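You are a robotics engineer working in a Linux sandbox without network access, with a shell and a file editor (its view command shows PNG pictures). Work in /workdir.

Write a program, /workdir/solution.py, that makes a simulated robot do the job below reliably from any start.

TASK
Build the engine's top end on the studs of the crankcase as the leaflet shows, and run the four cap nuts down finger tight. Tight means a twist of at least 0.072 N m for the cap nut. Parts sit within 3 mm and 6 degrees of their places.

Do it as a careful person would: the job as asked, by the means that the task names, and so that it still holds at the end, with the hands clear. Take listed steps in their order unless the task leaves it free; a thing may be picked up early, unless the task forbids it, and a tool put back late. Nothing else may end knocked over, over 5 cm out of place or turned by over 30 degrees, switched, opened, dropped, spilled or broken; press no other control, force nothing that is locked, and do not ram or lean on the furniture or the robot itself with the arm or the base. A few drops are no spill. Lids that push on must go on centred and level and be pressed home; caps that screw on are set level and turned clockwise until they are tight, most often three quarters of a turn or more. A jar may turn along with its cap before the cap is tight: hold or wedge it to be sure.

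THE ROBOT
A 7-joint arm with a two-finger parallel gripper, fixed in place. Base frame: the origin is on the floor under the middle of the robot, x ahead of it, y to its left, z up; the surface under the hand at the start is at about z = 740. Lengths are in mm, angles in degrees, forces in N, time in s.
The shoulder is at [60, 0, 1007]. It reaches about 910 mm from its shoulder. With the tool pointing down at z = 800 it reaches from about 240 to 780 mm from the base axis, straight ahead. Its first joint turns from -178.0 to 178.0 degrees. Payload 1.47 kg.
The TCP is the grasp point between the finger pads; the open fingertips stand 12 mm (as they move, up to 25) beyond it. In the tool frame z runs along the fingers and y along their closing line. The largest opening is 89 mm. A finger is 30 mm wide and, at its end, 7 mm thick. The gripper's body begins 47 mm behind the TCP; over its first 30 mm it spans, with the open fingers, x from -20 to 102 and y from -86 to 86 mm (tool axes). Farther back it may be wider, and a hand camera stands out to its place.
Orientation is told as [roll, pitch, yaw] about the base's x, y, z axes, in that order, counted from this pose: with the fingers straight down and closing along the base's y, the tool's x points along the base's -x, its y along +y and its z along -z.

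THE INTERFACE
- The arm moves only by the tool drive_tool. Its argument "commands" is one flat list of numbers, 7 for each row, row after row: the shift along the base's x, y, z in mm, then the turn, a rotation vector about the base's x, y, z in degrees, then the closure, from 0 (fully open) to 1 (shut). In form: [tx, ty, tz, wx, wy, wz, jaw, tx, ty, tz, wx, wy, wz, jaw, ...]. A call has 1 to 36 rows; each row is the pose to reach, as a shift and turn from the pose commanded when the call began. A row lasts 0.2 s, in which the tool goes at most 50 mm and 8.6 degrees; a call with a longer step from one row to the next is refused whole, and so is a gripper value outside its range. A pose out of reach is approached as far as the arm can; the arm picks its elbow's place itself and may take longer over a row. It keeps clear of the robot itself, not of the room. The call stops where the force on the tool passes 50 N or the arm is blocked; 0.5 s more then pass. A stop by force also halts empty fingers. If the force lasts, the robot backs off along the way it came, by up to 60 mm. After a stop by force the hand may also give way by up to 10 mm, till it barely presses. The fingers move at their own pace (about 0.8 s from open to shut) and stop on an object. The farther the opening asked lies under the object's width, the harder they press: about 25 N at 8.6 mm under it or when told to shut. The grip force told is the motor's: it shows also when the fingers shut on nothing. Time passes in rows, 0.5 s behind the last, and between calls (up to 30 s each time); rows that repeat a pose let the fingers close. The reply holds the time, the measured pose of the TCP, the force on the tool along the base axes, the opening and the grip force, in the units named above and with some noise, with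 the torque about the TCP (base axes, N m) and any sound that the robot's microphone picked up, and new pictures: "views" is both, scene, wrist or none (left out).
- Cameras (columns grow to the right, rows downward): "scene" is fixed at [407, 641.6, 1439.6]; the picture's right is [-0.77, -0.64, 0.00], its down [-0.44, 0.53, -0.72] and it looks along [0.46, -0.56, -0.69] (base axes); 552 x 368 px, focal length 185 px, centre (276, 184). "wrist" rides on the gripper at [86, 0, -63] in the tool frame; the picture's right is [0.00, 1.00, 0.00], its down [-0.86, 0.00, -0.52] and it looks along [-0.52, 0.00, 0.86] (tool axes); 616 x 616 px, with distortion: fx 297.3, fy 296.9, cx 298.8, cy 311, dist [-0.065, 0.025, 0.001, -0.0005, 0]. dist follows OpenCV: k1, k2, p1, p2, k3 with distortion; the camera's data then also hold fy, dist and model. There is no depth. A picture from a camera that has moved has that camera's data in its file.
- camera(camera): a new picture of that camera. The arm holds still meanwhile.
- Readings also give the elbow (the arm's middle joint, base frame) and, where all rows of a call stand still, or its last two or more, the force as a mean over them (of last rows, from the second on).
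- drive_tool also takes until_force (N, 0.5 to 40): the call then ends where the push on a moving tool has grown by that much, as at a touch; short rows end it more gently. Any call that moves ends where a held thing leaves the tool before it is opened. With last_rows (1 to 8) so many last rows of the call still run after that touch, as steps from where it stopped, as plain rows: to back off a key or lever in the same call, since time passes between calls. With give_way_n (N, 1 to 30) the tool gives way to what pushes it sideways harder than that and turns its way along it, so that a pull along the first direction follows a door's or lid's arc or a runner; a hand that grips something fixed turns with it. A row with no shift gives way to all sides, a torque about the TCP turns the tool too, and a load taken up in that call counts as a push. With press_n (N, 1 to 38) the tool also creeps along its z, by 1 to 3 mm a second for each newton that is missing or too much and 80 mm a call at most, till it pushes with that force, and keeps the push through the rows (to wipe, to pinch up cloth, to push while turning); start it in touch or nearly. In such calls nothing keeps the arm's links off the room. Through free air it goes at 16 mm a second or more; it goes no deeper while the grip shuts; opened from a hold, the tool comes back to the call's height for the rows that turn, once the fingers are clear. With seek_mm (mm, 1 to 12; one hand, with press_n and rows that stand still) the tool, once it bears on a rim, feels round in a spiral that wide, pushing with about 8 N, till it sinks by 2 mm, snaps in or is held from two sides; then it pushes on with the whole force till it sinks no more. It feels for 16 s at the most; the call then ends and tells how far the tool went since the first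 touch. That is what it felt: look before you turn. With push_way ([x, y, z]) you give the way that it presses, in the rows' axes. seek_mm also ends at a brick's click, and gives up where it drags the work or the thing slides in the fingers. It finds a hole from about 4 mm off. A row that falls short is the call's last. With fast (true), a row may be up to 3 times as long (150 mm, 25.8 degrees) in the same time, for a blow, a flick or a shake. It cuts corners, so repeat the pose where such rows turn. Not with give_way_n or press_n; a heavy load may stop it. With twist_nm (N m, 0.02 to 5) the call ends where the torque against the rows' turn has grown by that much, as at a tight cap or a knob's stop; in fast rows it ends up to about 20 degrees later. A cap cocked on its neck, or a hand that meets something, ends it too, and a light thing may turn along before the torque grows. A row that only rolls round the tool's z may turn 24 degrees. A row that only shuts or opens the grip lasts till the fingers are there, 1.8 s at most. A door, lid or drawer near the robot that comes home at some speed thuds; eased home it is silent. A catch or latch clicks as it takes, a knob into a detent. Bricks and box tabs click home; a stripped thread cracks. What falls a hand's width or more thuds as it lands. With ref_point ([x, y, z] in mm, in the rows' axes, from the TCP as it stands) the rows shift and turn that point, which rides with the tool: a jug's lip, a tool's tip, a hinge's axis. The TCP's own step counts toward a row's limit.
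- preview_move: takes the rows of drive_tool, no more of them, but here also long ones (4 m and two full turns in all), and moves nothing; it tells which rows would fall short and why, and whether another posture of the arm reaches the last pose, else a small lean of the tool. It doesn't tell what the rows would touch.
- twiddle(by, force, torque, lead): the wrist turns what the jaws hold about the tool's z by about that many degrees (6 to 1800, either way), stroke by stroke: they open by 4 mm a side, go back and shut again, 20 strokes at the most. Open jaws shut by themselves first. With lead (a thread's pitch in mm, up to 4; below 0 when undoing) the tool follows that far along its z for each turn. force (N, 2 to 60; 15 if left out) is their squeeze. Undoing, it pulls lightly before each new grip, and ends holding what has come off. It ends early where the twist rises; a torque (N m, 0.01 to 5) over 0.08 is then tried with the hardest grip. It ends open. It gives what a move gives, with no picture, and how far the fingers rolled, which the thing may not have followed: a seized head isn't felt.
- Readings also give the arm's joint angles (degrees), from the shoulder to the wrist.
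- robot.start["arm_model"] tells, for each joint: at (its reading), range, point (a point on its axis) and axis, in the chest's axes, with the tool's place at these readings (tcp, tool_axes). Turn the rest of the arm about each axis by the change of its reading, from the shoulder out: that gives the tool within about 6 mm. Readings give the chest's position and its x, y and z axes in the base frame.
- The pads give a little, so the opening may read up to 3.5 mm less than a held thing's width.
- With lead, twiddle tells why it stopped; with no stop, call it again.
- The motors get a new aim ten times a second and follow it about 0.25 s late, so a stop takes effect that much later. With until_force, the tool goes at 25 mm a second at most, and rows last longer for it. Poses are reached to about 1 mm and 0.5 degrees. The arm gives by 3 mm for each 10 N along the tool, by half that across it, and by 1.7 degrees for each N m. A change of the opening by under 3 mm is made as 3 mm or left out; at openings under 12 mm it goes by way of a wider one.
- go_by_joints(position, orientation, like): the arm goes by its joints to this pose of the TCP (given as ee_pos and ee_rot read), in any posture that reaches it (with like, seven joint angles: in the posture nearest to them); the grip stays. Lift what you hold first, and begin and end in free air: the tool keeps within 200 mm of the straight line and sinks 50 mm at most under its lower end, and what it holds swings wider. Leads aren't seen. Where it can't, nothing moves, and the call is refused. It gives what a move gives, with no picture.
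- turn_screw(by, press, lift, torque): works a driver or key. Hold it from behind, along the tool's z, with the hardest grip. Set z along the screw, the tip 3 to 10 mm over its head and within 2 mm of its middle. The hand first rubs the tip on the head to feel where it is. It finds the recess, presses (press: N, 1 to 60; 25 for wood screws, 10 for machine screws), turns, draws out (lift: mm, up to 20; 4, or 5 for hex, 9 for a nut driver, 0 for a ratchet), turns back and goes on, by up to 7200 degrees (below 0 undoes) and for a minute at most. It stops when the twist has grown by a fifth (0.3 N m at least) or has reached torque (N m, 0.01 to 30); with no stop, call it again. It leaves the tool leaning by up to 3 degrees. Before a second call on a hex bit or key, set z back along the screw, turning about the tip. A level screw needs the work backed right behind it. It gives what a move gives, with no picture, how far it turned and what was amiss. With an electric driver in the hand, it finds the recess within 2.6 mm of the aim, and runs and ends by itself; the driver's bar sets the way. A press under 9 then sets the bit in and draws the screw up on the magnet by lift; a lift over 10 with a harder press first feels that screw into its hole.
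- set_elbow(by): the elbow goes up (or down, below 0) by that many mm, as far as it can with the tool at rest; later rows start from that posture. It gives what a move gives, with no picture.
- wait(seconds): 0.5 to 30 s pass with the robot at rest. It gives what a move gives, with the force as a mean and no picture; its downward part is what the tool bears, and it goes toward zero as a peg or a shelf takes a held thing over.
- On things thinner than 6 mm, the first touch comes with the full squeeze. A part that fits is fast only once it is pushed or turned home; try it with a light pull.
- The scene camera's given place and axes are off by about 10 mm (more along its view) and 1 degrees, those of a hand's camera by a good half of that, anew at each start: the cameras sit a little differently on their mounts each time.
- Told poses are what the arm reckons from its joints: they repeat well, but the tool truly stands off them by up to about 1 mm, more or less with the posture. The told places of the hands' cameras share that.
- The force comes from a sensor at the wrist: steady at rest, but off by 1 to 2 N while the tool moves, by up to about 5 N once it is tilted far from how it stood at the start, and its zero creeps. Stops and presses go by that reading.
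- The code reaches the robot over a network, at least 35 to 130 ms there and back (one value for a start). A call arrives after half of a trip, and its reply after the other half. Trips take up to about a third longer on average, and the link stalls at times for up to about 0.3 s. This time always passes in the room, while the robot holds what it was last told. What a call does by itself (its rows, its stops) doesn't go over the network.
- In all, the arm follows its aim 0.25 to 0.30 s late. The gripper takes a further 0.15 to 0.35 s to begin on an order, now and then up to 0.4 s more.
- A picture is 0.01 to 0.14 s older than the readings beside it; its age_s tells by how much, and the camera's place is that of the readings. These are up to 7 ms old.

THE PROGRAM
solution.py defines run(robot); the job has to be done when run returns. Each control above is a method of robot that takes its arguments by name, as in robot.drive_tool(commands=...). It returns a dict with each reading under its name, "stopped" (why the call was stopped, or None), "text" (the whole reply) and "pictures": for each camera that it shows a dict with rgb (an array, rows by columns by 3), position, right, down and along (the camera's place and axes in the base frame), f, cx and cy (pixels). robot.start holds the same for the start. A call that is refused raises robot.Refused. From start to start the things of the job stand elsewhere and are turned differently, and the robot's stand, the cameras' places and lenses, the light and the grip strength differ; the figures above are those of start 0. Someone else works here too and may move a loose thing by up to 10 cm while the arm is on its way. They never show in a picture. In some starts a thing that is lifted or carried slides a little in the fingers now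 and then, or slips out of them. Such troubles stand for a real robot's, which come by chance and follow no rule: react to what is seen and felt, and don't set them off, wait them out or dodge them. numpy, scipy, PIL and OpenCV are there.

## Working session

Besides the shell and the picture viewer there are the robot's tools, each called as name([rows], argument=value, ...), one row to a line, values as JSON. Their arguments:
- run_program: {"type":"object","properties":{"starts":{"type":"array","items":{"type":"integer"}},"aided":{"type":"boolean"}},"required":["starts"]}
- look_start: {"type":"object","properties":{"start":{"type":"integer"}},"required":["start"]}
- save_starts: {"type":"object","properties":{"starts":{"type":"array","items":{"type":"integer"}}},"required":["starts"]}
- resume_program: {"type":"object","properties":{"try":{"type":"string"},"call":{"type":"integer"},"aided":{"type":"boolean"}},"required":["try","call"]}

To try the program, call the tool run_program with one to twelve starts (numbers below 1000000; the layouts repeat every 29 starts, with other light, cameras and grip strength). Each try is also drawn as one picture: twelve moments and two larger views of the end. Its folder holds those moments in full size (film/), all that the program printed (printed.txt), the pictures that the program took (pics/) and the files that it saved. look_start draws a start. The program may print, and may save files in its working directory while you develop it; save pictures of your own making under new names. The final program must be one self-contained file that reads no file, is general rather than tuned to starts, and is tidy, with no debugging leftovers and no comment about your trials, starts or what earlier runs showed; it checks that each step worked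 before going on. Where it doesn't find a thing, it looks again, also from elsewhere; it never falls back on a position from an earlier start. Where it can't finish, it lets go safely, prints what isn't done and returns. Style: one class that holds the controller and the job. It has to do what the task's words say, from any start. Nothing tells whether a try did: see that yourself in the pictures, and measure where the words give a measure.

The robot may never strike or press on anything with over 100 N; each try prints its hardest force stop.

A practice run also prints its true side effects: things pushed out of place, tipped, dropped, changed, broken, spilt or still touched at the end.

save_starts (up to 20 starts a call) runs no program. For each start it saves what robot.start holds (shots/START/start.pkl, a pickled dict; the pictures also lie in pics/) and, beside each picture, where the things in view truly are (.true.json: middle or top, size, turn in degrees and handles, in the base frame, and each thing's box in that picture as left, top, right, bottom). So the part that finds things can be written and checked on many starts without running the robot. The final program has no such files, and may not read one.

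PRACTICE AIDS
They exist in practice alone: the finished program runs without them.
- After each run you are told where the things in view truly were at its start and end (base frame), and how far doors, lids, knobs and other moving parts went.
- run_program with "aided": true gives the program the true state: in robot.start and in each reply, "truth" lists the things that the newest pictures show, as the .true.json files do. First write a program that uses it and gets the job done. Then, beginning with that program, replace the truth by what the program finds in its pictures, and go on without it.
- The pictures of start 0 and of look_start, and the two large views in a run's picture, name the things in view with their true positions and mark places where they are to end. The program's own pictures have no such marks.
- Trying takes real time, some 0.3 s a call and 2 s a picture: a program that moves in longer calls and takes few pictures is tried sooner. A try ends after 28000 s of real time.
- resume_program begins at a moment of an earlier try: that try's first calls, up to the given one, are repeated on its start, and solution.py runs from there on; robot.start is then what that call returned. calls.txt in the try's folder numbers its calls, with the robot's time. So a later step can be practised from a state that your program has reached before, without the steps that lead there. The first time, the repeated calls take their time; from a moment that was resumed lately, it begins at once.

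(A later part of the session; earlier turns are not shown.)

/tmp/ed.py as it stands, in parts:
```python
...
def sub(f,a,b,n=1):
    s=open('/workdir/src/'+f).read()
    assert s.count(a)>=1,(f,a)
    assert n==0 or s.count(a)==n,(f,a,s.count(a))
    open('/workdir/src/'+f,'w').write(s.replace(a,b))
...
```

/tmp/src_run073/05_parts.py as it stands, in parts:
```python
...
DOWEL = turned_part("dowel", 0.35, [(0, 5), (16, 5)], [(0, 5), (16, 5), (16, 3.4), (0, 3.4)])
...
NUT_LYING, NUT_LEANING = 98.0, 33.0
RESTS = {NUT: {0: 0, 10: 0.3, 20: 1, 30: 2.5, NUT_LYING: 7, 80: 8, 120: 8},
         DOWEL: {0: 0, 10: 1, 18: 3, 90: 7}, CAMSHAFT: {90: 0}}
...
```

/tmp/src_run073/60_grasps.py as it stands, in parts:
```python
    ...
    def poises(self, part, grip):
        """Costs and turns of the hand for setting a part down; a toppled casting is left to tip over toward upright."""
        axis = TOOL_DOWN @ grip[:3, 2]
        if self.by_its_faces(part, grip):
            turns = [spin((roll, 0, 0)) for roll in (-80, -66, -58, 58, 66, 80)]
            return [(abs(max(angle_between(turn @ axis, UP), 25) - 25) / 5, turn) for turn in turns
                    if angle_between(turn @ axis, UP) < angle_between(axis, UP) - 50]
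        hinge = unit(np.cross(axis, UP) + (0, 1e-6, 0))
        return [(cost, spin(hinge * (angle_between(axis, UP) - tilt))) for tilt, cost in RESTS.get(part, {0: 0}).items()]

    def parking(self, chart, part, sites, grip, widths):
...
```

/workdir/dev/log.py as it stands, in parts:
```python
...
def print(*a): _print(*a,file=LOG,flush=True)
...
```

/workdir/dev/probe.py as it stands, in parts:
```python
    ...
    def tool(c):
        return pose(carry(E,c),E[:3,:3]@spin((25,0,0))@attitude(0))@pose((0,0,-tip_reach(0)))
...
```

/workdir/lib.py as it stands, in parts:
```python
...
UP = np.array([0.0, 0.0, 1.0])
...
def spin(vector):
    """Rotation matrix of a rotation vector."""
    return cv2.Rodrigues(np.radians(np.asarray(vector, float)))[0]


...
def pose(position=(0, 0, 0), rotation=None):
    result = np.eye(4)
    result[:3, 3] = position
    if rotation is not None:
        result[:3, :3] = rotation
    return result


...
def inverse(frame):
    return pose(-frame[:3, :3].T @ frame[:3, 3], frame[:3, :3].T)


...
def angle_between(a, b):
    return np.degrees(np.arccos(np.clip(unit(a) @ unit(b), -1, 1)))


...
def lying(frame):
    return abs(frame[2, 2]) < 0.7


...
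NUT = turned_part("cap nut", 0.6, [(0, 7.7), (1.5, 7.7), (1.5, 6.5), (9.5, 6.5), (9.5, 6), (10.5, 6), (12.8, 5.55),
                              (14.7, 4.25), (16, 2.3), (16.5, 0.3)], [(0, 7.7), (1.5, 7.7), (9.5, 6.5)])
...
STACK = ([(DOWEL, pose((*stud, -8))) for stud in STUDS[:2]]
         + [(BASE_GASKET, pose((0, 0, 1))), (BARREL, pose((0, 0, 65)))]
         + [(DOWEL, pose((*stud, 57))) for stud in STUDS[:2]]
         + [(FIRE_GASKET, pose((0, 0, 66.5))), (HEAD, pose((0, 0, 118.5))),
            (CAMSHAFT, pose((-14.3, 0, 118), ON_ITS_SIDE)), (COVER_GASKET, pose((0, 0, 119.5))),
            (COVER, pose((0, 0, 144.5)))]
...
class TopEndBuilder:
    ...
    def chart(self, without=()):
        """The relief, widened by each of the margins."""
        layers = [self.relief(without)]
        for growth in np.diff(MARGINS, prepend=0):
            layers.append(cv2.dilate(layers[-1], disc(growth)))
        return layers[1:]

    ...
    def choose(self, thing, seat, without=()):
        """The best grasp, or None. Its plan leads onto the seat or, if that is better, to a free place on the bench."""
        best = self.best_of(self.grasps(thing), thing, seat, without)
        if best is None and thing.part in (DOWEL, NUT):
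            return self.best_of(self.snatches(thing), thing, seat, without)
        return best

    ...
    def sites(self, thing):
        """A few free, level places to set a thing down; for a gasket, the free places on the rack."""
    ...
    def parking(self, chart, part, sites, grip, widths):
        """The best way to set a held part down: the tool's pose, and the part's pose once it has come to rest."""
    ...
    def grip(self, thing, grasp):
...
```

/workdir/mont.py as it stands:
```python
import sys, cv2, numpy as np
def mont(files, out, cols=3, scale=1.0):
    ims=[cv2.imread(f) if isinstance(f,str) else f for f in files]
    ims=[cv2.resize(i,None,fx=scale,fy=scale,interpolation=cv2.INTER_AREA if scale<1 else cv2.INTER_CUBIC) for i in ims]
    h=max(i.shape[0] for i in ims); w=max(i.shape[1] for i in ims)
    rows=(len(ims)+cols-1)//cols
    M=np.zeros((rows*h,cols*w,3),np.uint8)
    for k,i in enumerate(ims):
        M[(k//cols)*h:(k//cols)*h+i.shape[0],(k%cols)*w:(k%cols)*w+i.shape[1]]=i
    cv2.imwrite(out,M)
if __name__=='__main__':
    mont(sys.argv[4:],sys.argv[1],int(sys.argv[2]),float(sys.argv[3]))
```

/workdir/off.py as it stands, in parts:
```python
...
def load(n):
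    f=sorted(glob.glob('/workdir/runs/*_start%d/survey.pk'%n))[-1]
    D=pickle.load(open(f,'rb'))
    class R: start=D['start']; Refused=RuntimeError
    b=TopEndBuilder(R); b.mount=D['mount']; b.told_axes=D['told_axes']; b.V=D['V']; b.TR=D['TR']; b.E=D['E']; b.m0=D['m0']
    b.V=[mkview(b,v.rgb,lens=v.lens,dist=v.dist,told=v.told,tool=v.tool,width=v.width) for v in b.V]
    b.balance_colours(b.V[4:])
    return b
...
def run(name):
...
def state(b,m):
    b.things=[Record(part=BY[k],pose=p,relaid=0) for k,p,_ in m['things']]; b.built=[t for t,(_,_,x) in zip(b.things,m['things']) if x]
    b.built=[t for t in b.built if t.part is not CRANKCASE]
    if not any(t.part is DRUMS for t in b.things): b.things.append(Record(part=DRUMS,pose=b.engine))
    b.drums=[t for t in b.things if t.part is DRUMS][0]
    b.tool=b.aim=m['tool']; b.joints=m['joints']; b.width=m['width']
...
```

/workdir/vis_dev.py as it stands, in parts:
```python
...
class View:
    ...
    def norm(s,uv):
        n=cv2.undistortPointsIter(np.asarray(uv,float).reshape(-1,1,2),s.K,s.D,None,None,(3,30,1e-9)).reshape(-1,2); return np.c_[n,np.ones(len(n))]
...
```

```bash
cd /workdir; cat off.py; cat dev/log.py; cat dev/restore.py; ls runs | tail -15; cat /tmp/feas.py; cat par.sh
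```

```text
import pickle,glob,sys,time,importlib
from lib import *
import lib
def _setarea(s,k,v):
    object.__setattr__(s,k,v)
    if k=='area' and v is not None: object.__setattr__(s,'to_cells',shifted(inverse(v),(*AREA,740.)))
TopEndBuilder.__setattr__=_setarea
def mkview(b,rgb,**k):
    v=b.develop(b.expose(rgb,**k)); v.rgb=rgb; return v
np.set_printoptions(precision=2,suppress=True,linewidth=200)
from mont import mont
def load(n):
    f=sorted(glob.glob('/workdir/runs/*_start%d/survey.pk'%n))[-1]
    D=pickle.load(open(f,'rb'))
    class R: start=D['start']; Refused=RuntimeError
    b=TopEndBuilder(R); b.mount=D['mount']; b.told_axes=D['told_axes']; b.V=D['V']; b.TR=D['TR']; b.E=D['E']; b.m0=D['m0']
    b.V=[mkview(b,v.rgb,lens=v.lens,dist=v.dist,told=v.told,tool=v.tool,width=v.width) for v in b.V]
    b.balance_colours(b.V[4:])
    return b
def have(): return sorted({int(f.split('start')[1].split('/')[0]) for f in glob.glob('/workdir/runs/*/survey.pk')})
def save(name,rgb): cv2.imwrite('/workdir/v/'+name+'.png',np.ascontiguousarray(rgb[:,:,::-1]))
def tile(ims,cols):
    ims=list(ims)
    h=max(i.shape[0] for i in ims); w=max(i.shape[1] for i in ims)
    ims=[np.pad(i,((0,h-i.shape[0]),(0,w-i.shape[1]),(0,0))) for i in ims]
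    while len(ims)%cols: ims.append(np.zeros_like(ims[0]))
    return np.vstack([np.hstack(ims[k:k+cols]) for k in range(0,len(ims),cols)])
def oldview(b,f):
    D=pickle.load(open(f,'rb')); p=D['pic']
    told=Rotation.from_matrix(np.array([p['right'],p['down'],p['along']]).T).as_matrix()
    tool=pose(D['ee_pos'],Rotation.from_euler('xyz',D['ee_rot'],degrees=True).as_matrix()@TOOL_DOWN)
    lens=np.array([[p['f'],0,p['cx']],[0,p['fy'],p['cy']],[0,0,1]])
    return b.develop(Record(rgb=np.ascontiguousarray(p['rgb']),lens=lens,dist=np.array(p['dist'],float),told=pose(tool[:3,3],told),tool=tool,width=D['width']))
def rect(b,v,F,hx,hy,step=.2,grid=10):
    P=b.lattice(F,hx,hy,step); im=b.sample(v.rgb,b.project(v,P),cv2.INTER_CUBIC).copy()
    if grid:
        for x in np.arange(-(hx//grid)*grid,hx,grid):
            for y in np.arange(-(hy//grid)*grid,hy,grid): cv2.circle(im,(int(round((x+hx)/step)),int(round((y+hy)/step))),2 if x or y else 4,(0,255,255),-1)
    return im[::-1]
def draw(b,v,P,im=None,col=(255,0,255),sc=1):
    im=cv2.resize(v.rgb,None,fx=sc,fy=sc,interpolation=cv2.INTER_CUBIC) if im is None else im
    for p in b.project(v,P):
        cv2.circle(im,tuple(np.round(((p+.5)*sc-.5)*16).astype(int).tolist()),12,col,-1,cv2.LINE_AA,4)
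    return im
NAMES={'base gasket':(BASE_GASKET,12.4),'fire ring gasket':(FIRE_GASKET,12.4),'cover gasket':(COVER_GASKET,12.4),'new cylinder barrel':(BARREL,7.9),'new cylinder head':(HEAD,7.9),'finned cam cover':(COVER,12.4)}
def truepose(t):
    return flat(*t['centre'][:2],t['foot_top_z'][1],t['yaw'])@pose((NAMES[t['name']][1],0,0))
class Plot:
    def __init__(s,x0,x1,y0,y1,w=500,h=400,g=.2):
        s.r=(x0,x1,y0,y1); s.im=np.full((h,w,3),255,np.uint8); s.w,s.h=w,h
        for x in np.arange(np.ceil(x0/g)*g,x1,g): a=s.p(x,y0); cv2.line(s.im,(a[0],0),(a[0],h),(220,)*3); cv2.putText(s.im,'%.1f'%x,(a[0],h-3),0,.35,(0,0,0))
        for y in np.arange(np.ceil(y0/g)*g,y1,g): a=s.p(x0,y); cv2.line(s.im,(0,a[1]),(w,a[1]),(220,)*3); cv2.putText(s.im,'%.1f'%y,(0,a[1]),0,.35,(0,0,0))
    def p(s,x,y): x0,x1,y0,y1=s.r; return int((x-x0)/(x1-x0)*s.w),int((y1-y)/(y1-y0)*s.h)
    def dots(s,X,Y,c):
        for x,y in zip(X,Y): cv2.circle(s.im,s.p(x,y),1,c,-1)
PARTS={'base gasket':BASE_GASKET,'fire ring gasket':FIRE_GASKET,'cover gasket':COVER_GASKET,'new cylinder barrel':BARREL,'new cylinder head':HEAD,'finned cam cover':COVER,'hollow dowel':DOWEL,'cap nut':NUT,'new camshaft':CAMSHAFT,'dowel block':BLOCK,'gasket rest':RACK}
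def truecentre(b,t):
    if t.part.profile is not None: return b.middle(t.part,t.pose)
    off={BARREL.name:7.9,HEAD.name:7.9,BLOCK.name:0,RACK.name:0}.get(t.part.name,12.4)
    return carry(t.pose,(-off,0,-t.part.height/2))
def compare(b,t,TR):
    c=truecentre(b,t); T=[q for q in TR if PARTS.get(q['name']) is t.part]
    if not T: return None,None
    q=min(T,key=lambda q:np.linalg.norm(q['centre']-c)); return c-q['centre'],q
BY={p.name:p for p in list(PARTS.values())+[CRANKCASE,DRUMS]}
def run(name):
    d=sorted(glob.glob('/workdir/runs/%s'%name))[-1]
    D=pickle.load(open(d+'/meta.pk','rb'))
    class R: start=D['start']; Refused=RuntimeError
    b=TopEndBuilder(R); b.mount,b.told_axes,b.area,b.engine=D['mount'],D['told_axes'],D['area'],D['engine']; b.M=D['meta']; b.dir=d
    for m,f in zip(b.M,sorted(glob.glob(d+'/pics/*_wrist.png'),key=lambda f:int(f.split('/')[-1].split('_')[0]))[1:]): m['file']=f
    b.ground,b.bench_top=pickle.load(open(d+'/ground.pk','rb'))
    b.balance_colours([getview(b,m) for m in b.M[:12]])
    return b
def getview(b,m):
    f=m['file']
    v=mkview(b,np.ascontiguousarray(cv2.imread(f)[:,:,::-1]),lens=m['lens'],dist=m['dist'],told=m['told'],tool=m['tool'],width=m['width']); v.n=m['n']; return v
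def state(b,m):
    b.things=[Record(part=BY[k],pose=p,relaid=0) for k,p,_ in m['things']]; b.built=[t for t,(_,_,x) in zip(b.things,m['things']) if x]
    b.built=[t for t in b.built if t.part is not CRANKCASE]
    if not any(t.part is DRUMS for t in b.things): b.things.append(Record(part=DRUMS,pose=b.engine))
    b.drums=[t for t in b.things if t.part is DRUMS][0]
    b.tool=b.aim=m['tool']; b.joints=m['joints']; b.width=m['width']
def crop(b,v,P,half=40,size=300):
    c=b.project(v,np.asarray(P,float)); st=v.lens[0,0]/carry(inverse(v.eye),P)[2]*2*half/size
    px=c+st*(np.moveaxis(np.mgrid[:size,:size][::-1],0,-1)-size/2)
    im=b.sample(v.rgb,px,cv2.INTER_CUBIC).copy()
    def dots(Q,col=(255,0,255)):
        for p in (b.project(v,Q)-c)/st+size/2: cv2.circle(im,tuple(np.round(p*16).astype(int).tolist()),10,col,-1,cv2.LINE_AA,4)
    return im,dots


import pickle, time, traceback, json, os, sys
T0=time.time()
LOG=open("log.txt","w")
_print=print
np.set_printoptions(precision=1,suppress=True,linewidth=200)
def print(*a): _print(*a,file=LOG,flush=True)
class Spy:
    def __init__(s,robot): s.r=robot; s.start=robot.start; s.Refused=robot.Refused; s.n=0; s.calls=open('moves.txt','w')
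    def __getattr__(s,name):
        f=getattr(s.r,name)
        def g(**k):
            s.n+=1; r=f(**k); o={a:b for a,b in k.items() if a!='commands'}
            _print(s.n,name,len(k.get('commands',[]))//7,o,'t',r.get('t'),r.get('ee_pos'),r.get('ee_rot'),'F',r.get('mean force',r.get('wrist_force')),'w',r.get('gripper_width'),r.get('gripper_force'),'q',r.get('joint angles'),file=s.calls,flush=True)
            snd=[(a,b) for a,b in r.items() if 'sound' in a and b]
            if r.get('stopped') or snd or 'seek_mm' in k or name=='twiddle':
                extra={a:b for a,b in r.items() if a not in ('t','ee_pos','ee_rot','wrist_force','ft_torque','gripper_width','gripper_force','joint angles','elbow','text','pictures','truth','stopped','mean force') and not a.startswith('chest')}
                print('      #%d %s z%.1f F%s w%.1f'%(s.n,name[:5],r['ee_pos'][2],r['wrist_force'],r['gripper_width']),str(r.get('stopped'))[:150],extra or '')
                _print(r['text'],file=s.calls,flush=True)
            return r
        return g
TRUE={BASE_GASKET:('base gasket',12.4),FIRE_GASKET:('fire ring gasket',12.4),COVER_GASKET:('cover gasket',12.4),BARREL:('new cylinder barrel',7.9),HEAD:('new cylinder head',7.9),COVER:('finned cam cover',12.4),DOWEL:('hollow dowel',0),NUT:('cap nut',0),CAMSHAFT:('new camshaft',0),BLOCK:('dowel block',0),RACK:('gasket rest',0)}
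class Dev(TopEndBuilder):
    tag=''
    def __init__(s,robot):
        s.meta=[]; s.truth=[]
        super().__init__(Spy(robot))
    def say(s,*a): print('%4.0f'%s.reply['t'],*a)
    def snap(s):
        v=super().snap(); s.truth=s.reply.get('truth') or []; v.n=s.robot.n
        s.meta.append(dict(n=s.robot.n,tag=s.tag,told=v.told,tool=v.tool,width=v.width,lens=v.lens,dist=v.dist,truth=s.truth,joints=s.joints,
             held=s.held and (s.held.thing.part.name,s.held.grip),things=[(t.part.name,t.pose,t in s.built) for t in s.things],info=getattr(s,'info',None)))
        s.dump(); return v
    def dump(s):
        pickle.dump(dict(meta=s.meta,mount=s.mount,told_axes=s.told_axes,area=s.area,engine=s.engine,start={k:v for k,v in s.robot.start.items() if k!='pictures'}),open('meta.pk','wb'))
    def err(s,part,F):
        if part not in TRUE: return ''
        name,off=TRUE[part]; c=s.middle(part,F) if part.profile is not None else carry(F,(-off,0,-part.height/2))
        T=[t for t in s.truth if t['name']==name]
        if not T: return ''
        t=min(T,key=lambda t:np.linalg.norm(c-t['centre']))
        return 'true-est %s tilt %s/%.0f'%(s.engine[:3,:3].T@(t['centre']-c),t.get('tilt'),angle_between(F[:3,2],UP))+(' yaw %.1f'%wrap(t['yaw']-heading(F[:3,0] if part.profile is None else F[:3,2])) if part not in(DOWEL,NUT) else '')
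    def where(s,t): return '%s %s r%.0f'%(t.part.name,np.round(carry(inverse(s.area),t.pose[:3,3])).astype(int).tolist(),np.linalg.norm((t.pose[:3,3]-s.shoulder)[:2]))
    def survey(s):
        s.tag='survey'; super().survey(); s.say('engine',s.engine[:3,3],round(heading(s.engine[:3,0]),2)); return True
    def calibrate(s,V):
        n=super().calibrate(V); s.say('cal',n); return n
    def take_stock(s,V):
        super().take_stock(V); s.say('stock',' '.join('%s%.2f'%(t.part.name[0]+t.part.name[-1],t.score) for t in s.things if t not in s.built and hasattr(t,'score')))
        pickle.dump((s.ground,s.bench_top),open('ground.pk','wb'))
    def scan(s):
        s.tag='scan'; return super().scan()
    def detect_toppled(s,V,p,z,count=1,anew=None):
        s.fits=[]; f=super().detect_toppled(V,p,z,count,anew)
        if f: s.say('  TOPPLED',p.name,'%.3f'%f[0].score,f[0].pose[2,:3].round(2),s.err(p,f[0].pose))
        return f
    def locate(s,t):
        s.tag='locate'; s.info=(t.part.name,t.pose); old=t.pose; super().locate(t); s.say('  locate',s.where(t),'moved %.1f'%gap(old,t.pose)[0],s.err(t.part,t.pose))
    def take(s,t,g):
        s.tag='confirm'; s.info=(t.part.name,t.pose)
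        s.say('  take',t.part.name,'lean %.0f roll %.0f open %.0f cost %.1f'%(-np.degrees(np.arcsin(g.tool[2,0])),np.degrees(np.arcsin(g.tool[2,1])),g.opening,g.cost),'seat' if g.seats else 'PARK','TUCKED' if abs(g.start[2,3]-g.tool[2,3]-25)>.01 else '')
        super().take(t,g); s.say('  held w%.1f'%s.width)
    def weigh(s,V,p,g,r):
        t=super().weigh(V,p,g,r)
        if s.tag=='confirm': s.say('  confirm %.2f'%t.score,s.middle(p,t.pose)-s.middle(p,g),s.err(p,g))
        return t
    def find_fitted(s,V,p,seat):
        sc,F=super().find_fitted(V,p,seat); s.say('  fitted %.2f'%sc,s.engine[:3,:3].T@(s.middle(p,F)-s.middle(p,seat)),'tilt %.1f'%angle_between(F[:3,2],seat[:3,2])); return sc,F
    def dragging(s,t):
        T,d=super().dragging(t); s.say('  DRAG',s.where(t),d,T[2,:2]); return T,d
    def shut_in(s,t):
        r=super().shut_in(t)
        if r: s.say('shut in',s.where(t))
        return r
    def swing(s,g,q):
        r=super().swing(g,q)
        if not r: s.say('  swing refused')
        return r
    def inspect(s):
        s.tag='inspect'; g=s.held.grip; p=s.held.thing.part
        if p.profile is not None and s.width<40: s.snap()
        super().inspect(); h=s.held.grip
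        s.say('  inspect',h[:3,3]-g[:3,3],turn_of(h@inverse(g)),s.err(p,s.tool@h))
    def lower(s,e,h):
        super().lower(e,h); s.say('  lowered to %+.1f'%(s.tool[2,3]-h),s.force)
    def put_down(s):
        t=s.held.thing; super().put_down(); s.say('  parked',s.where(t))
    def examine(s,p,seat):
        s.tag='sits'; s.info=(p.name,seat); r=super().examine(p,seat); s.say('  examined',None if r is None else s.sits(Record(part=p,pose=r),seat),s.err(p,seat)); return r
    def rub(s,rows,press,*a,**k):
        p=carry(inverse(s.engine),s.tool[:3,3]); super().rub(rows,press,*a,**k); s.say('  rubbed',p,'->',carry(inverse(s.engine),s.tool[:3,3]),s.force)
    def roll_out(s,t,T,pinch,stroke):
        s.say('  ROLL',carry(inverse(s.engine),t.pose[:3,3]),carry(inverse(s.engine),T[:3,3]),np.linalg.norm(stroke).round(1)); super().roll_out(t,T,pinch,stroke)
    def shake_down(s,t,seat,g):
        s.say('  SHAKE'); super().shake_down(t,seat,g)
    def pressing(s,t,seat):
        T=super().pressing(t,seat); s.say('  pressing z %.1f lean %.0f'%(T[2,3],-np.degrees(np.arcsin(T[2,0])))); return T
    def run_down(s,h):
        super().run_down(h); s.say('  tight at %+.1f'%(s.tool[2,3]-h))
    def recheck_nuts(s):
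        s.say('== recheck #%d'%s.robot.n); super().recheck_nuts()
    def install(s,p,seat):
        s.say('==',p.name,'#%d'%s.robot.n,'real %.0f'%(time.time()-T0)); super().install(p,seat)
def run(robot):
    t0=time.time(); cv2.setNumThreads(1)
    try: Dev(robot).work()
    except Exception: print(traceback.format_exc())
    print('real',round(time.time()-t0),'cpu',round(time.process_time()),'MB',__import__('resource').getrusage(0).ru_maxrss//1024)

def restore(b,name,n):
    D=pickle.load(open('/workdir/runs/%s/meta.pk'%name,'rb')); b.mount,b.told_axes,b.area,b.engine=D['mount'],D['told_axes'],D['area'],D['engine']
    b.arm=TopEndBuilder(Record(start=D['start'])).arm; b.shoulder=b.arm.points[0]
    b.to_cells=shifted(inverse(b.area),(*AREA,740.))
    b.ground,b.bench_top=pickle.load(open('/workdir/runs/%s/ground.pk'%name,'rb')); BY={p.name:p for p in list(TRUE)+[CRANKCASE,DRUMS]}
    m=[m for m in D['meta'] if m['n']<=n][-1]; b.things=[Record(part=BY[k],pose=p,relaid=0) for k,p,_ in m['things']]; b.built=[t for t,(_,_,x) in zip(b.things,m['things']) if x and t.part is not CRANKCASE]
    if not any(t.part is DRUMS for t in b.things): b.things.append(Record(part=DRUMS,pose=b.engine))
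    b.drums=[t for t in b.things if t.part is DRUMS][0]
    pickle.dump((b.ground,b.bench_top),open('ground.pk','wb')); b.jaw=max(0,1-b.width/FULL_OPEN); b.scans=1; b.snap(); b.balance_colours([b.expose(cv2.imread(f)[:,:,::-1]) for f in sorted(__import__('glob').glob('/workdir/runs/%s/pics/*_wrist.png'%name))[4:12]])
def which(robot,runs):
    import glob
    for f in sorted(glob.glob('/workdir/runs/%s_start*/meta.pk'%runs)):
        if np.allclose(pickle.load(open(f,'rb'))['start']['ee_pos'],robot.start['ee_pos'],atol=.5): return f.split('/')[-2]
070_start270
071_start270
072_start270
073_start290
073_start291
073_start292
073_start293
073_start294
073_start295
073_start296
073_start297
073_start298
073_start300
073_start303
073_start304
import sys; sys.path.insert(0,'/workdir'); sys.path.insert(0,'/tmp')
from off import *
np.set_printoptions(precision=1,suppress=True,linewidth=200)
P={p.name:p for p in list(PARTS.values())+[CRANKCASE]}
def full(n):
    b=load(n); b.area=b.E
    T,b.ground,b.bench_top=pickle.load(open('/tmp/full%d.pk'%n,'rb'))
    b.things=[Record(part=P[k],pose=p,relaid=0) for k,p in T]; b.engine=b.things[0].pose; b.built=[]; b.drums=Record(part=DRUMS,pose=b.engine); b.things.append(b.drums)
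    for t in b.things:
        if t.part is CAMSHAFT: t.pose[2,3]+=1.5
        if t.part is NUT:
            d,q=compare(b,t,b.TR)
            if q['tilt']<20: t.pose=pose(np.r_[q['centre'][:2],q['foot_top_z'][0]])
    return b
class Sim(TopEndBuilder):
    def locate(s,t): pass
    def recover(s): pass
    def survey(s): return True
    def free_hand(s): pass
    def take(s,t,g):
        lean,roll=np.degrees(np.arcsin(g.tool[2,:2])); s.g=g; s.t=t
        s.out+=' %s%.0f%s/%.1f'%(t.part.name[0]+t.part.name[-1],-lean+0,'r%.0f'%roll if abs(roll)>4 else '',g.cost)
    def put_on(s,seat): s.t.pose=seat; return True
    def examine(s,p,seat): return seat
    def recheck_nuts(s): pass
    def install(s,p,seat):
        if not s.built: s.out+=' ||'
        super().install(p,seat)
    def put_down(b):
        t,g=b.t,b.g
        pl=b.parking(b.chart([t]),t.part,b.sites(t),g.grip,g.widths); t.relaid+=1; F=pl.rest
        if t.part in(NUT,DOWEL):
            tl=angle_between(F[:3,2],UP); b.out+='P%.0f'%tl; z=carry(F,bulk(t.part))[:,2].min()
            F=pose(np.r_[F[:2,3],z]) if tl<40 else pose(np.r_[F[:2,3],z+7.6],spin(UP*heading(F[:3,2]))@spin((0,98,0)))
        else: b.out+='P'
        t.pose=F
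    def roll_out(s,t,T,pinch,stroke):
        s.out+=' [ROLL]'; t.pose=shifted(t.pose,pinch-3*unit(pinch)+stroke/2)
    def drag(s,t):
        t0=time.time(); tool,shift=s.dragging(t); lean,roll=np.degrees(np.arcsin(tool[2,:2]))
        s.out+=' [DRAG %s %s by %s lean %.0f roll %.0f %.0fs]'%(t.part.name,carry(inverse(s.area),t.pose[:3,3]),s.area[:3,:3].T@shift,-lean,roll,time.time()-t0); t.pose=shifted(t.pose,shift)
        t.pose[2,3]+=s.lookup(s.relief([t]),t.pose[:3,3])-carry(t.pose,bulk(t.part))[:,2].min()
if __name__=='__main__':
  for n in map(int,sys.argv[1:]):
    b=full(n); b.__class__=Sim; b.out='%2d r%3.0f|'%(n,np.linalg.norm((b.engine[:3,3]-b.shoulder)[:2])); t0=time.time()
    import io
    with contextlib.redirect_stdout(io.StringIO()) as o: b.work()
    print(b.out,'%.0fs'%(time.time()-t0),o.getvalue().replace('The top end is built and its four cap nuts are tight.','').strip()[:300],flush=True)
par () 
{ 
    ( python3 "$@" 0 1 2 3 4 5 6 7 > /tmp/o1 2>&1 & python3 "$@" 8 10 12 14 16 17 18 19 > /tmp/o2 2>&1;
    wait );
    cat /tmp/o1 /tmp/o2
}
```

```bash
cd /workdir; grep -n "== cap nut" runs/073_start303/log.txt; tail -75 runs/073_start303/log.txt | cut -c1-220
```

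```text
110: 954 == cap nut #526 real 1294
123:1220 == cap nut #586 real 1666
142:1525 == cap nut #677 real 1896
161:1844 == cap nut #776 real 2117
1541   take cap nut lean 12 roll 0 open 25 cost 11.1 PARK 
1560   confirm 0.86 [-0.2  0.   0. ] 
1572   held w12.0
1596   parked cap nut [208, -8, 1] r559
1614   locate cap nut [208, -8, -1] r559 moved 2.1 
1614   take cap nut lean -0 roll 0 open 26 cost 0.1 seat 
1634   confirm 0.94 [0.5 0.2 0.5] 
1644   held w14.0
1650   inspect [0. 0. 0.] [0. 0. 0.] 
      #751 drive z1018.6 F[1.5, -0.4, -0.4] w14.0 stopped in row 12: the force on the tool changed by as much as was asked; the commanded pose now lies on the row's line, as far along as the tool got {"joints allow a tur
      #752 twidd z1016.6 F[0.7, -0.1, -0.1] w22.0 None {'fingers rolled': 720.0, 'strokes': 6}
      #755 twidd z1014.9 F[0.6, 0.1, -0.1] w22.0 None {'fingers rolled': 720.0, 'strokes': 6}
      #761 twidd z1013.1 F[0.7, -0.5, -0.2] w22.0 None {'fingers rolled': 720.0, 'strokes': 6}
      #767 twidd z1013.0 F[0.6, -0.3, -0.5] w21.2 the twist at the wrist rose to the torque asked for {'fingers rolled': 31.0, 'strokes': 2}
1832   tight at +0.1
1844   fitted 0.85 [-0.4  1.1  0. ] tilt 0.0
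1844   examined True 
1844 == cap nut #776 real 2117
1854   locate cap nut [154, 59, 6] r608 moved 0.9 
1854   take cap nut lean -0 roll 0 open 29 cost 12.1 PARK 
1874   confirm 0.88 [2.  2.8 4. ] 
1884   held w17.2
1908   parked cap nut [-118, -134, 17] r422
1916   locate cap nut [-115, -138, 20] r417 moved 5.4 
1916   take cap nut lean -0 roll 0 open 29 cost 18.6 PARK 
1932   confirm 0.92 [ 2.8 -0.2  1.2] 
1941   held w17.2
      #835 drive z789.0 F[0.8, 0.7, -0.6] w16.8 stopped in row 6: the force on the tool changed by as much as was asked; the commanded pose now lies on the row's line, as far along as the tool got {"joints allow a turn a
1962   parked cap nut [-116, -137, 15] r419
1972   locate cap nut [-117, -130, 20] r426 moved 8.4 
1972   take cap nut lean -0 roll 0 open 29 cost 25.6 PARK 
1985   confirm 0.86 [-1.   1.   0.5] 
1996   held w17.2
      #864 drive z789.4 F[2.3, 0.5, 3.3] w17.2 stopped in row 6: the force on the tool changed by as much as was asked; the commanded pose now lies on the row's line, as far along as the tool got {"joints allow a turn ab
2014   parked cap nut [-116, -137, 15] r419
2034   locate cap nut [-112, -125, 19] r429 moved 12.7 
2034   take cap nut lean -0 roll 0 open 27 cost 32.5 PARK 
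2052   confirm 0.89 [0. 0. 0.] 
2062   held w15.6
the cap nut has left the fingers; trying again
      #902 drive z1045.6 F[1.4, -0.3, 0.0] w0.0 stopped in row 1: the held thing left the tool; the commanded pose is now the measured one {"joints allow a turn about the tool's z of": [320.0, -40.0], 'heard': 'thud', 's
the arm did not get where it was sent: stopped in row 1: the held thing left the tool; the commanded pose is now the measured one; trying again
2134 stock bk0.99 rk0.76
2160 stock bk0.99 rk0.80
2230   fitted 0.00 [0. 0. 0.] tilt 0.0
2234   fitted 0.00 [0. 0. 0.] tilt 0.0
2234   fitted 0.00 [0. 0. 0.] tilt 0.0
2239   fitted 0.09 [-2.2 28.1  0. ] tilt 0.0
2239   fitted 0.09 [-2.2 28.1  0. ] tilt 0.0
2250   fitted 0.06 [ 0.8 27.6  0. ] tilt 0.0
2250   fitted 0.00 [0. 0. 0.] tilt 0.0
2250   examined None 
no cap nut is in sight; trying again
2294 stock bk0.99 rk0.77
2315 stock bk0.99 rk0.72
no cap nut is in sight; trying again
2429 stock bk0.97 rk0.78
2455 stock bk0.94 rk0.80
no cap nut is in sight; trying again
2574 stock bk0.97 rk0.84 ct0.65
the cap nut is not where it was seen; trying again
2644 stock bk0.99 rk0.84
2670 stock bk0.99 rk0.85
no cap nut is in sight; trying again
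2786 stock bk0.93 rk0.74 ct0.67
the cap nut is not where it was seen; trying again
2865 stock bk0.98 rk0.78 ct0.83
the cap nut is not where it was seen; trying again
2938 stock bk0.94 rk0.79
2960 stock bk0.99 rk0.79
no cap nut is in sight; trying again
3080 stock bk0.97 rk0.80 ct0.60
the cap nut is not where it was seen; trying again
Stopped: the cap nut is not where it was seen. Not fitted: cap nut.
real 2888 cpu 258 MB 377
```

```bash
cd /workdir; cat > /tmp/n1.py <<'EOF'
import sys; sys.path.insert(0,'/workdir')
from off import *
np.set_printoptions(precision=1,suppress=True,linewidth=200)
def show(name,ns):
    b=run(name)
    for m in b.M:
        if m['tag']=='confirm' and m['info'][0]=='cap nut' and lying(m['info'][1]) and (not ns or m['n'] in ns):
            state(b,m); b.failed=[]
            t=min((t for t in b.things if t.part is NUT),key=lambda t:np.linalg.norm(t.pose[:3,3]-m['info'][1][:3,3]))
            t.pose=m['info'][1]
            for rel in (0,1):
                t.relaid=rel; t0=time.time()
                g=b.choose(t,b.engine@STACK[-1][1])
                if not g: print(name,m['n'],'none'); continue
                pl=b.parking(b.chart([t]),t.part,b.sites(t),g.grip,g.widths)
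                drop=pl.tool[2,3]-(pl.rest@inverse(g.grip))[2,3]
                print(name,m['n'],'rel',rel,'lean %.0f roll %.0f endon %.2f cost %.1f | rest %.0f z %.1f drop %.1f lean %.0f roll %.0f cost %.1f  %.0fs'%(-np.degrees(np.arcsin(g.tool[2,0])),np.degrees(np.arcsin(g.tool[2,1])),abs(g.grip[1,2]),g.cost,angle_between(pl.rest[:3,2],UP),pl.rest[2,3]-b.bench,drop,-np.degrees(np.arcsin(pl.tool[2,0])),np.degrees(np.arcsin(pl.tool[2,1])),pl.cost,time.time()-t0),flush=True)
                break
for n in sys.argv[1:]:
    try: show(n,None)
    except Exception as e: print(n,'ERR',repr(e))
EOF
python3 - <<'EOF'
import glob,pickle,numpy as np
for f in sorted(glob.glob('/workdir/runs/0[67]*/meta.pk')):
    try: D=pickle.load(open(f,'rb'))
    except Exception as e: continue
    k=[m['n'] for m in D['meta'] if m['tag']=='confirm' and m['info'] and m['info'][0]=='cap nut' and abs(m['info'][1][2,2])<0.5]
    if k: print(f.split('/')[-2],k)
EOF
time python3 /tmp/n1.py 073_start303
```

```text
060_start207 [644, 685, 767, 805, 837, 871, 961]
060_start208 [834]
060_start209 [743]
060_start211 [739, 776, 855]
060_start213 [848]
060_start215 [824]
060_start217 [727, 770, 856, 891]
062_start233 [1097]
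062_start245 [707, 749, 958]
062_start258 [880, 1111, 1161, 1203]
062_start259 [975]
063_start258 [17]
064_start270 [186]
064_start273 [882, 926, 967, 1008]
064_start277 [775]
064_start278 [1107]
064_start281 [735]
064_start283 [1372, 1410, 1462, 1506, 1547, 1581]
064_start284 [659, 846, 886, 915]
064_start286 [751, 784, 819, 875]
064_start287 [53, 720, 755, 792, 825, 857, 888, 920, 951, 985]
064_start289 [777]
073_start291 [739, 790, 913]
073_start294 [634, 673, 761, 824, 907, 950, 992]
073_start295 [1357]
073_start296 [931, 964]
073_start298 [957, 1046, 1079, 1156]
073_start303 [790, 822, 851, 891]
073_start304 [750, 843, 884]
073_start303 790 rel 0 lean -0 roll 0 endon 0.99 cost 12.1 | rest 30 z 16.6 drop 10.1 lean -0 roll -68 cost 4.1  1s
073_start303 822 rel 0 lean -0 roll 0 endon 0.99 cost 11.6 | rest 20 z 15.4 drop 18.3 lean -0 roll 78 cost 3.6  2s
073_start303 851 rel 0 lean -0 roll 0 endon 0.99 cost 11.6 | rest 20 z 15.4 drop 18.3 lean -0 roll 78 cost 3.6  2s
073_start303 891 rel 0 lean -0 roll 0 endon 0.00 cost 11.5 | rest 30 z 3.9 drop 7.3 lean -68 roll 0 cost 3.4  2s
real	0m6.992s
user	0m7.008s
sys	0m0.160s
```

```bash
cd /workdir; (python3 /tmp/n1.py 073_start291 073_start294 073_start295 073_start296 064_start287 064_start273 > /tmp/a1 & python3 /tmp/n1.py 073_start298 073_start304 064_start283 064_start284 064_start286 > /tmp/a2; wait); cat /tmp/a1 /tmp/a2
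```

```text
073_start291 739 rel 0 lean 15 roll 0 endon 0.00 cost 10.9 | rest 20 z 2.6 drop 16.5 lean -63 roll -0 cost 3.1  1s
073_start291 790 rel 0 lean 15 roll 0 endon 0.00 cost 10.7 | rest 20 z 2.6 drop 10.9 lean -63 roll 0 cost 2.4  1s
073_start291 913 rel 0 lean -0 roll 0 endon 0.00 cost 11.1 | rest 30 z 3.9 drop 7.3 lean -68 roll -0 cost 3.4  1s
073_start294 634 rel 0 lean 25 roll 0 endon 0.00 cost 14.6 | rest 10 z 1.3 drop 12.3 lean -63 roll 0 cost 1.8  2s
073_start294 673 rel 0 lean 15 roll 0 endon 0.00 cost 10.6 | rest 20 z 2.6 drop 10.9 lean -63 roll 0 cost 2.4  1s
073_start294 761 rel 0 lean -0 roll 0 endon 0.99 cost 14.5 | rest 30 z 3.8 drop 16.3 lean -0 roll -68 cost 4.5  1s
073_start294 824 rel 0 lean 15 roll 0 endon 0.00 cost 10.4 | rest 20 z 2.6 drop 11.0 lean -63 roll -0 cost 2.4  1s
073_start294 907 rel 0 lean -0 roll 0 endon 0.99 cost 15.6 | rest 20 z 16.5 drop 17.0 lean -0 roll 78 cost 4.1  1s
073_start294 950 rel 0 lean -0 roll 0 endon 0.00 cost 11.1 | rest 30 z 3.9 drop 7.3 lean -68 roll 0 cost 3.4  1s
073_start294 992 rel 0 lean 15 roll 0 endon 0.00 cost 10.6 | rest 20 z 2.6 drop 10.9 lean -63 roll -0 cost 2.4  1s
073_start295 1357 rel 0 lean 15 roll 0 endon 0.00 cost 10.8 | rest 20 z 2.6 drop 16.5 lean -63 roll -0 cost 3.1  1s
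073_start296 931 rel 0 lean 15 roll 0 endon 0.00 cost 15.1 | rest 98 z 7.8 drop 0.3 lean 15 roll 0 cost 7.0  2s
073_start296 964 rel 0 lean 15 roll 0 endon 0.00 cost 10.9 | rest 20 z 16.4 drop 10.9 lean -63 roll -0 cost 2.7  2s
064_start287 53 rel 0 lean 12 roll 0 endon 0.24 cost 17.2 | rest 20 z 2.6 drop 9.5 lean -63 roll 13 cost 2.2  4s
064_start287 720 rel 0 lean -45 roll 0 endon 0.00 cost 18.7 | rest 20 z 2.6 drop 13.5 lean 33 roll 0 cost 2.7  1s
064_start287 755 rel 0 lean -0 roll 0 endon 0.00 cost 11.5 | rest 30 z 3.8 drop 7.3 lean -68 roll -0 cost 3.4  1s
064_start287 792 rel 0 lean -0 roll 0 endon 0.00 cost 11.1 | rest 30 z 3.9 drop 7.3 lean -68 roll -0 cost 3.4  1s
064_start287 825 rel 0 lean -0 roll 0 endon 0.00 cost 11.1 | rest 30 z 3.9 drop 7.3 lean -68 roll 0 cost 3.4  1s
064_start287 857 rel 0 lean -0 roll 0 endon 0.00 cost 11.1 | rest 30 z 3.8 drop 7.3 lean -68 roll -0 cost 3.4  1s
064_start287 888 rel 0 lean -0 roll 0 endon 0.00 cost 11.4 | rest 30 z 3.9 drop 11.9 lean -68 roll -0 cost 4.0  1s
064_start287 920 rel 0 lean -0 roll 0 endon 0.00 cost 11.1 | rest 30 z 3.9 drop 7.3 lean -68 roll -0 cost 3.4  1s
064_start287 951 rel 0 lean -0 roll 0 endon 0.00 cost 11.1 | rest 30 z 3.9 drop 7.3 lean -68 roll -0 cost 3.4  1s
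064_start287 985 rel 0 lean 15 roll 0 endon 0.00 cost 10.9 | rest 20 z 2.6 drop 16.5 lean -63 roll -0 cost 3.1  1s
064_start273 882 rel 0 lean -0 roll 0 endon 0.99 cost 19.0 | rest 30 z 17.0 drop 17.1 lean -0 roll 68 cost 4.6  2s
064_start273 926 rel 0 lean -0 roll 0 endon 0.00 cost 11.5 | rest 30 z 3.9 drop 7.3 lean -68 roll -0 cost 3.7  2s
064_start273 967 rel 0 lean 15 roll 0 endon 0.00 cost 10.6 | rest 20 z 2.6 drop 10.9 lean -63 roll -0 cost 2.4  2s
064_start273 1008 rel 0 lean 15 roll 0 endon 0.00 cost 10.6 | rest 20 z 2.6 drop 10.9 lean -63 roll -0 cost 2.4  2s
073_start298 957 rel 0 lean 15 roll 0 endon 0.00 cost 11.1 | rest 20 z 2.6 drop 16.4 lean -63 roll -0 cost 3.1  1s
073_start298 1046 rel 0 lean -0 roll 0 endon 0.00 cost 12.6 | rest 30 z 3.9 drop 11.9 lean -68 roll -0 cost 4.0  2s
073_start298 1079 rel 0 lean -0 roll 0 endon 0.00 cost 12.3 | rest 30 z 3.9 drop 7.3 lean -68 roll -0 cost 3.4  1s
073_start298 1156 rel 0 lean 15 roll 0 endon 0.00 cost 10.7 | rest 20 z 2.6 drop 10.9 lean -63 roll 0 cost 2.4  1s
073_start304 750 rel 0 lean -0 roll 0 endon 0.03 cost 12.7 | rest 20 z 15.9 drop 7.5 lean -78 roll -2 cost 2.3  2s
073_start304 843 rel 0 lean -55 roll 0 endon 0.00 cost 14.2 | rest 10 z 1.3 drop 14.7 lean 33 roll 0 cost 2.1  1s
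073_start304 884 rel 0 lean -0 roll 0 endon 0.00 cost 10.6 | rest 30 z 17.1 drop 0.3 lean -68 roll -0 cost 2.9  1s
064_start283 1372 rel 0 lean -0 roll 0 endon 0.99 cost 12.5 | rest 30 z 3.8 drop 16.3 lean -0 roll 68 cost 4.5  1s
064_start283 1410 rel 0 lean -0 roll 0 endon 0.00 cost 11.1 | rest 30 z 3.9 drop 7.3 lean -68 roll 0 cost 3.4  1s
064_start283 1462 rel 0 lean 15 roll 0 endon 0.00 cost 14.1 | rest 30 z 3.9 drop 18.1 lean -53 roll 0 cost 4.8  1s
064_start283 1506 rel 0 lean -0 roll 0 endon 0.00 cost 10.6 | rest 30 z 17.5 drop 0.3 lean -68 roll -0 cost 2.9  1s
064_start283 1547 rel 0 lean -0 roll 0 endon 0.00 cost 11.0 | rest 30 z 17.5 drop 0.3 lean -68 roll -0 cost 2.9  1s
064_start283 1581 rel 0 lean -0 roll 0 endon 0.00 cost 10.6 | rest 30 z 17.5 drop 0.3 lean -68 roll -0 cost 2.9  1s
064_start284 659 rel 0 lean -15 roll 0 endon 0.99 cost 14.4 | rest 20 z 15.1 drop 19.5 lean 2 roll 78 cost 3.8  2s
064_start284 846 rel 0 lean -0 roll 24 endon 0.95 cost 25.2 | rest 10 z 1.3 drop 13.7 lean -6 roll -63 cost 2.0  4s
064_start284 886 rel 0 lean -0 roll 0 endon 0.99 cost 15.1 | rest 20 z 14.4 drop 18.8 lean -0 roll 78 cost 3.7  1s
064_start284 915 rel 0 lean -0 roll 0 endon 0.00 cost 10.6 | rest 30 z 15.6 drop 0.3 lean -68 roll 0 cost 2.9  1s
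064_start286 751 rel 0 lean -0 roll 0 endon 0.00 cost 14.1 | rest 30 z 3.9 drop 7.3 lean -68 roll -0 cost 3.4  2s
064_start286 784 rel 0 lean -0 roll 0 endon 0.00 cost 11.5 | rest 30 z 3.8 drop 7.3 lean -68 roll -0 cost 3.4  2s
064_start286 819 rel 0 lean 15 roll 0 endon 0.00 cost 10.6 | rest 20 z 2.6 drop 10.9 lean -63 roll -0 cost 2.4  2s
064_start286 875 rel 0 lean -0 roll 0 endon 0.99 cost 12.0 | rest 20 z 14.9 drop 18.3 lean -0 roll 78 cost 4.0  1s
```

```bash
cd /workdir; python3 - <<'EOF'
import sys; sys.path.insert(0,'/tmp')
from ed import *
sub('05_parts.py',"NUT: {0: 0, 10: 0.3, 20: 1, 30: 2.5, NUT_LYING: 7, 80: 8, 120: 8}","NUT: {0: 0, 10: 1, 20: 1, 30: 5, NUT_LYING: 9, 80: 10, 120: 10}")
sub('60_grasps.py','''        return [(cost, spin(hinge * (angle_between(axis, UP) - tilt))) for tilt, cost in RESTS.get(part, {0: 0}).items()]
''','''        by_its_ends = part in (DOWEL, NUT) and abs(grip[1, 2]) > 0.7
        return [(cost, spin(hinge * (angle_between(axis, UP) - tilt))) for tilt, cost in RESTS.get(part, {0: 0}).items()
                if tilt > 45 or not by_its_ends]
''')
EOF
./mk.sh; (python3 /tmp/n1.py 073_start303 073_start291 073_start294 073_start295 073_start296 064_start287 064_start273 > /tmp/a1 & python3 /tmp/n1.py 073_start298 073_start304 064_start283 064_start284 064_start286 > /tmp/a2; wait); cat /tmp/a1 /tmp/a2
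```

```text
073_start303 790 rel 0 lean -0 roll 0 endon 0.00 cost 16.0 | rest 98 z 7.8 drop 0.3 lean -0 roll 0 cost 9.0  1s
073_start303 822 rel 0 lean -0 roll 0 endon 0.00 cost 15.7 | rest 30 z 3.9 drop 17.5 lean -68 roll -0 cost 7.2  2s
073_start303 851 rel 0 lean -0 roll 0 endon 0.00 cost 14.6 | rest 30 z 3.9 drop 17.5 lean -68 roll -0 cost 7.2  1s
073_start303 891 rel 0 lean -0 roll 0 endon 0.00 cost 14.0 | rest 30 z 3.9 drop 7.3 lean -68 roll 0 cost 5.9  1s
073_start291 739 rel 0 lean 15 roll 0 endon 0.00 cost 10.9 | rest 20 z 2.6 drop 16.5 lean -63 roll -0 cost 3.1  1s
073_start291 790 rel 0 lean 15 roll 0 endon 0.00 cost 10.7 | rest 20 z 2.6 drop 10.9 lean -63 roll 0 cost 2.4  1s
073_start291 913 rel 0 lean 15 roll 0 endon 0.00 cost 11.2 | rest 20 z 2.6 drop 16.5 lean -63 roll -0 cost 3.1  1s
073_start294 634 rel 0 lean 25 roll 0 endon 0.00 cost 15.0 | rest 20 z 2.6 drop 9.7 lean -53 roll 0 cost 2.2  2s
073_start294 673 rel 0 lean 15 roll 0 endon 0.00 cost 10.6 | rest 20 z 2.6 drop 10.9 lean -63 roll 0 cost 2.4  1s
073_start294 761 rel 0 lean -0 roll 0 endon 0.99 cost 19.0 | rest 98 z 7.8 drop 0.3 lean -0 roll 0 cost 9.0  1s
073_start294 824 rel 0 lean 15 roll 0 endon 0.00 cost 10.4 | rest 20 z 2.6 drop 11.0 lean -63 roll -0 cost 2.4  2s
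073_start294 907 rel 0 lean 15 roll 0 endon 0.00 cost 19.9 | rest 30 z 3.8 drop 18.1 lean -53 roll -0 cost 7.3  1s
073_start294 950 rel 0 lean -0 roll 0 endon 0.00 cost 13.6 | rest 30 z 3.9 drop 7.3 lean -68 roll 0 cost 5.9  2s
073_start294 992 rel 0 lean 15 roll 0 endon 0.00 cost 10.6 | rest 20 z 2.6 drop 10.9 lean -63 roll -0 cost 2.4  2s
073_start295 1357 rel 0 lean 15 roll 0 endon 0.00 cost 10.8 | rest 20 z 2.6 drop 16.5 lean -63 roll -0 cost 3.1  1s
073_start296 931 rel 0 lean 15 roll 0 endon 0.00 cost 17.1 | rest 98 z 7.8 drop 0.3 lean 15 roll 0 cost 9.0  2s
073_start296 964 rel 0 lean 15 roll 0 endon 0.00 cost 10.9 | rest 20 z 16.4 drop 10.9 lean -63 roll -0 cost 2.7  2s
064_start287 53 rel 0 lean 12 roll 0 endon 0.24 cost 17.2 | rest 20 z 2.6 drop 9.5 lean -63 roll 13 cost 2.2  4s
064_start287 720 rel 0 lean -45 roll 0 endon 0.00 cost 18.7 | rest 20 z 2.6 drop 13.5 lean 33 roll 0 cost 2.7  1s
064_start287 755 rel 0 lean -0 roll 0 endon 0.00 cost 14.0 | rest 30 z 3.8 drop 7.3 lean -68 roll -0 cost 5.9  1s
064_start287 792 rel 0 lean -0 roll 0 endon 0.00 cost 13.6 | rest 30 z 3.9 drop 7.3 lean -68 roll -0 cost 5.9  1s
064_start287 825 rel 0 lean -0 roll 0 endon 0.00 cost 13.6 | rest 30 z 3.9 drop 7.3 lean -68 roll 0 cost 5.9  1s
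064_start287 857 rel 0 lean -0 roll 0 endon 0.00 cost 13.6 | rest 30 z 3.8 drop 7.3 lean -68 roll -0 cost 5.9  1s
064_start287 888 rel 0 lean -0 roll 0 endon 0.00 cost 13.9 | rest 30 z 3.9 drop 11.9 lean -68 roll -0 cost 6.5  1s
064_start287 920 rel 0 lean 15 roll 0 endon 0.00 cost 11.2 | rest 20 z 2.6 drop 16.5 lean -63 roll -0 cost 3.1  1s
064_start287 951 rel 0 lean 15 roll 0 endon 0.00 cost 11.2 | rest 20 z 2.6 drop 16.4 lean -63 roll -0 cost 3.0  1s
064_start287 985 rel 0 lean 15 roll 0 endon 0.00 cost 10.9 | rest 20 z 2.6 drop 16.5 lean -63 roll -0 cost 3.1  1s
064_start273 882 rel 0 lean -0 roll 0 endon 0.99 cost 23.4 | rest 98 z 21.0 drop 0.3 lean -0 roll 0 cost 9.0  1s
064_start273 926 rel 0 lean 15 roll 0 endon 0.00 cost 11.5 | rest 20 z 15.8 drop 16.4 lean -63 roll -0 cost 3.0  1s
064_start273 967 rel 0 lean 15 roll 0 endon 0.00 cost 10.6 | rest 20 z 2.6 drop 10.9 lean -63 roll -0 cost 2.4  2s
064_start273 1008 rel 0 lean 15 roll 0 endon 0.00 cost 10.6 | rest 20 z 2.6 drop 10.9 lean -63 roll -0 cost 2.4  2s
073_start298 957 rel 0 lean 15 roll 0 endon 0.00 cost 11.1 | rest 20 z 2.6 drop 16.4 lean -63 roll -0 cost 3.1  1s
073_start298 1046 rel 0 lean 15 roll 0 endon 0.00 cost 14.1 | rest 20 z 2.6 drop 5.2 lean -63 roll -0 cost 1.7  2s
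073_start298 1079 rel 0 lean -0 roll 0 endon 0.00 cost 14.8 | rest 30 z 3.9 drop 7.3 lean -68 roll -0 cost 5.9  1s
073_start298 1156 rel 0 lean 15 roll 0 endon 0.00 cost 10.7 | rest 20 z 2.6 drop 10.9 lean -63 roll 0 cost 2.4  2s
073_start304 750 rel 0 lean -0 roll 0 endon 0.03 cost 12.7 | rest 20 z 15.9 drop 7.5 lean -78 roll -2 cost 2.3  3s
073_start304 843 rel 0 lean -55 roll 0 endon 0.00 cost 14.3 | rest 20 z 2.6 drop 9.8 lean 23 roll 0 cost 2.2  1s
073_start304 884 rel 0 lean 15 roll 0 endon 0.00 cost 10.7 | rest 20 z 2.6 drop 10.9 lean -63 roll -0 cost 2.4  1s
064_start283 1372 rel 0 lean -0 roll 0 endon 0.00 cost 15.7 | rest 30 z 3.9 drop 17.5 lean -68 roll -0 cost 7.2  1s
064_start283 1410 rel 0 lean 15 roll 0 endon 0.00 cost 11.5 | rest 20 z 2.6 drop 16.4 lean -63 roll 0 cost 3.1  1s
064_start283 1462 rel 0 lean 25 roll 0 endon 0.00 cost 14.8 | rest 20 z 2.6 drop 19.2 lean -53 roll 0 cost 3.4  1s
064_start283 1506 rel 0 lean 15 roll 0 endon 0.00 cost 10.7 | rest 20 z 2.6 drop 10.9 lean -63 roll -0 cost 2.4  1s
064_start283 1547 rel 0 lean -0 roll 0 endon 0.00 cost 11.1 | rest 20 z 16.3 drop 13.4 lean -78 roll -0 cost 3.0  1s
064_start283 1581 rel 0 lean -0 roll 0 endon 0.00 cost 10.7 | rest 20 z 16.3 drop 13.4 lean -78 roll -0 cost 3.0  1s
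064_start284 659 rel 0 lean -15 roll 0 endon 0.00 cost 17.5 | rest 98 z 7.8 drop 0.3 lean -15 roll 0 cost 9.0  1s
064_start284 846 rel 0 lean -0 roll 24 endon 0.95 cost 32.8 | rest 98 z 7.8 drop 5.3 lean 3 roll 24 cost 9.7  4s
064_start284 886 rel 0 lean -0 roll 0 endon 0.00 cost 16.5 | rest 20 z 14.4 drop 13.6 lean -78 roll 0 cost 3.0  1s
064_start284 915 rel 0 lean 15 roll 0 endon 0.00 cost 10.9 | rest 20 z 14.4 drop 10.9 lean -63 roll 0 cost 2.7  1s
064_start286 751 rel 0 lean -55 roll 0 endon 0.00 cost 14.8 | rest 20 z 2.6 drop 7.2 lean 23 roll 0 cost 1.9  2s
064_start286 784 rel 0 lean -0 roll 0 endon 0.00 cost 14.0 | rest 30 z 3.8 drop 7.3 lean -68 roll -0 cost 5.9  2s
064_start286 819 rel 0 lean 15 roll 0 endon 0.00 cost 10.6 | rest 20 z 2.6 drop 10.9 lean -63 roll -0 cost 2.4  2s
064_start286 875 rel 0 lean -0 roll 0 endon 0.00 cost 16.0 | rest 98 z 7.8 drop 0.3 lean -0 roll 0 cost 9.0  1s
```

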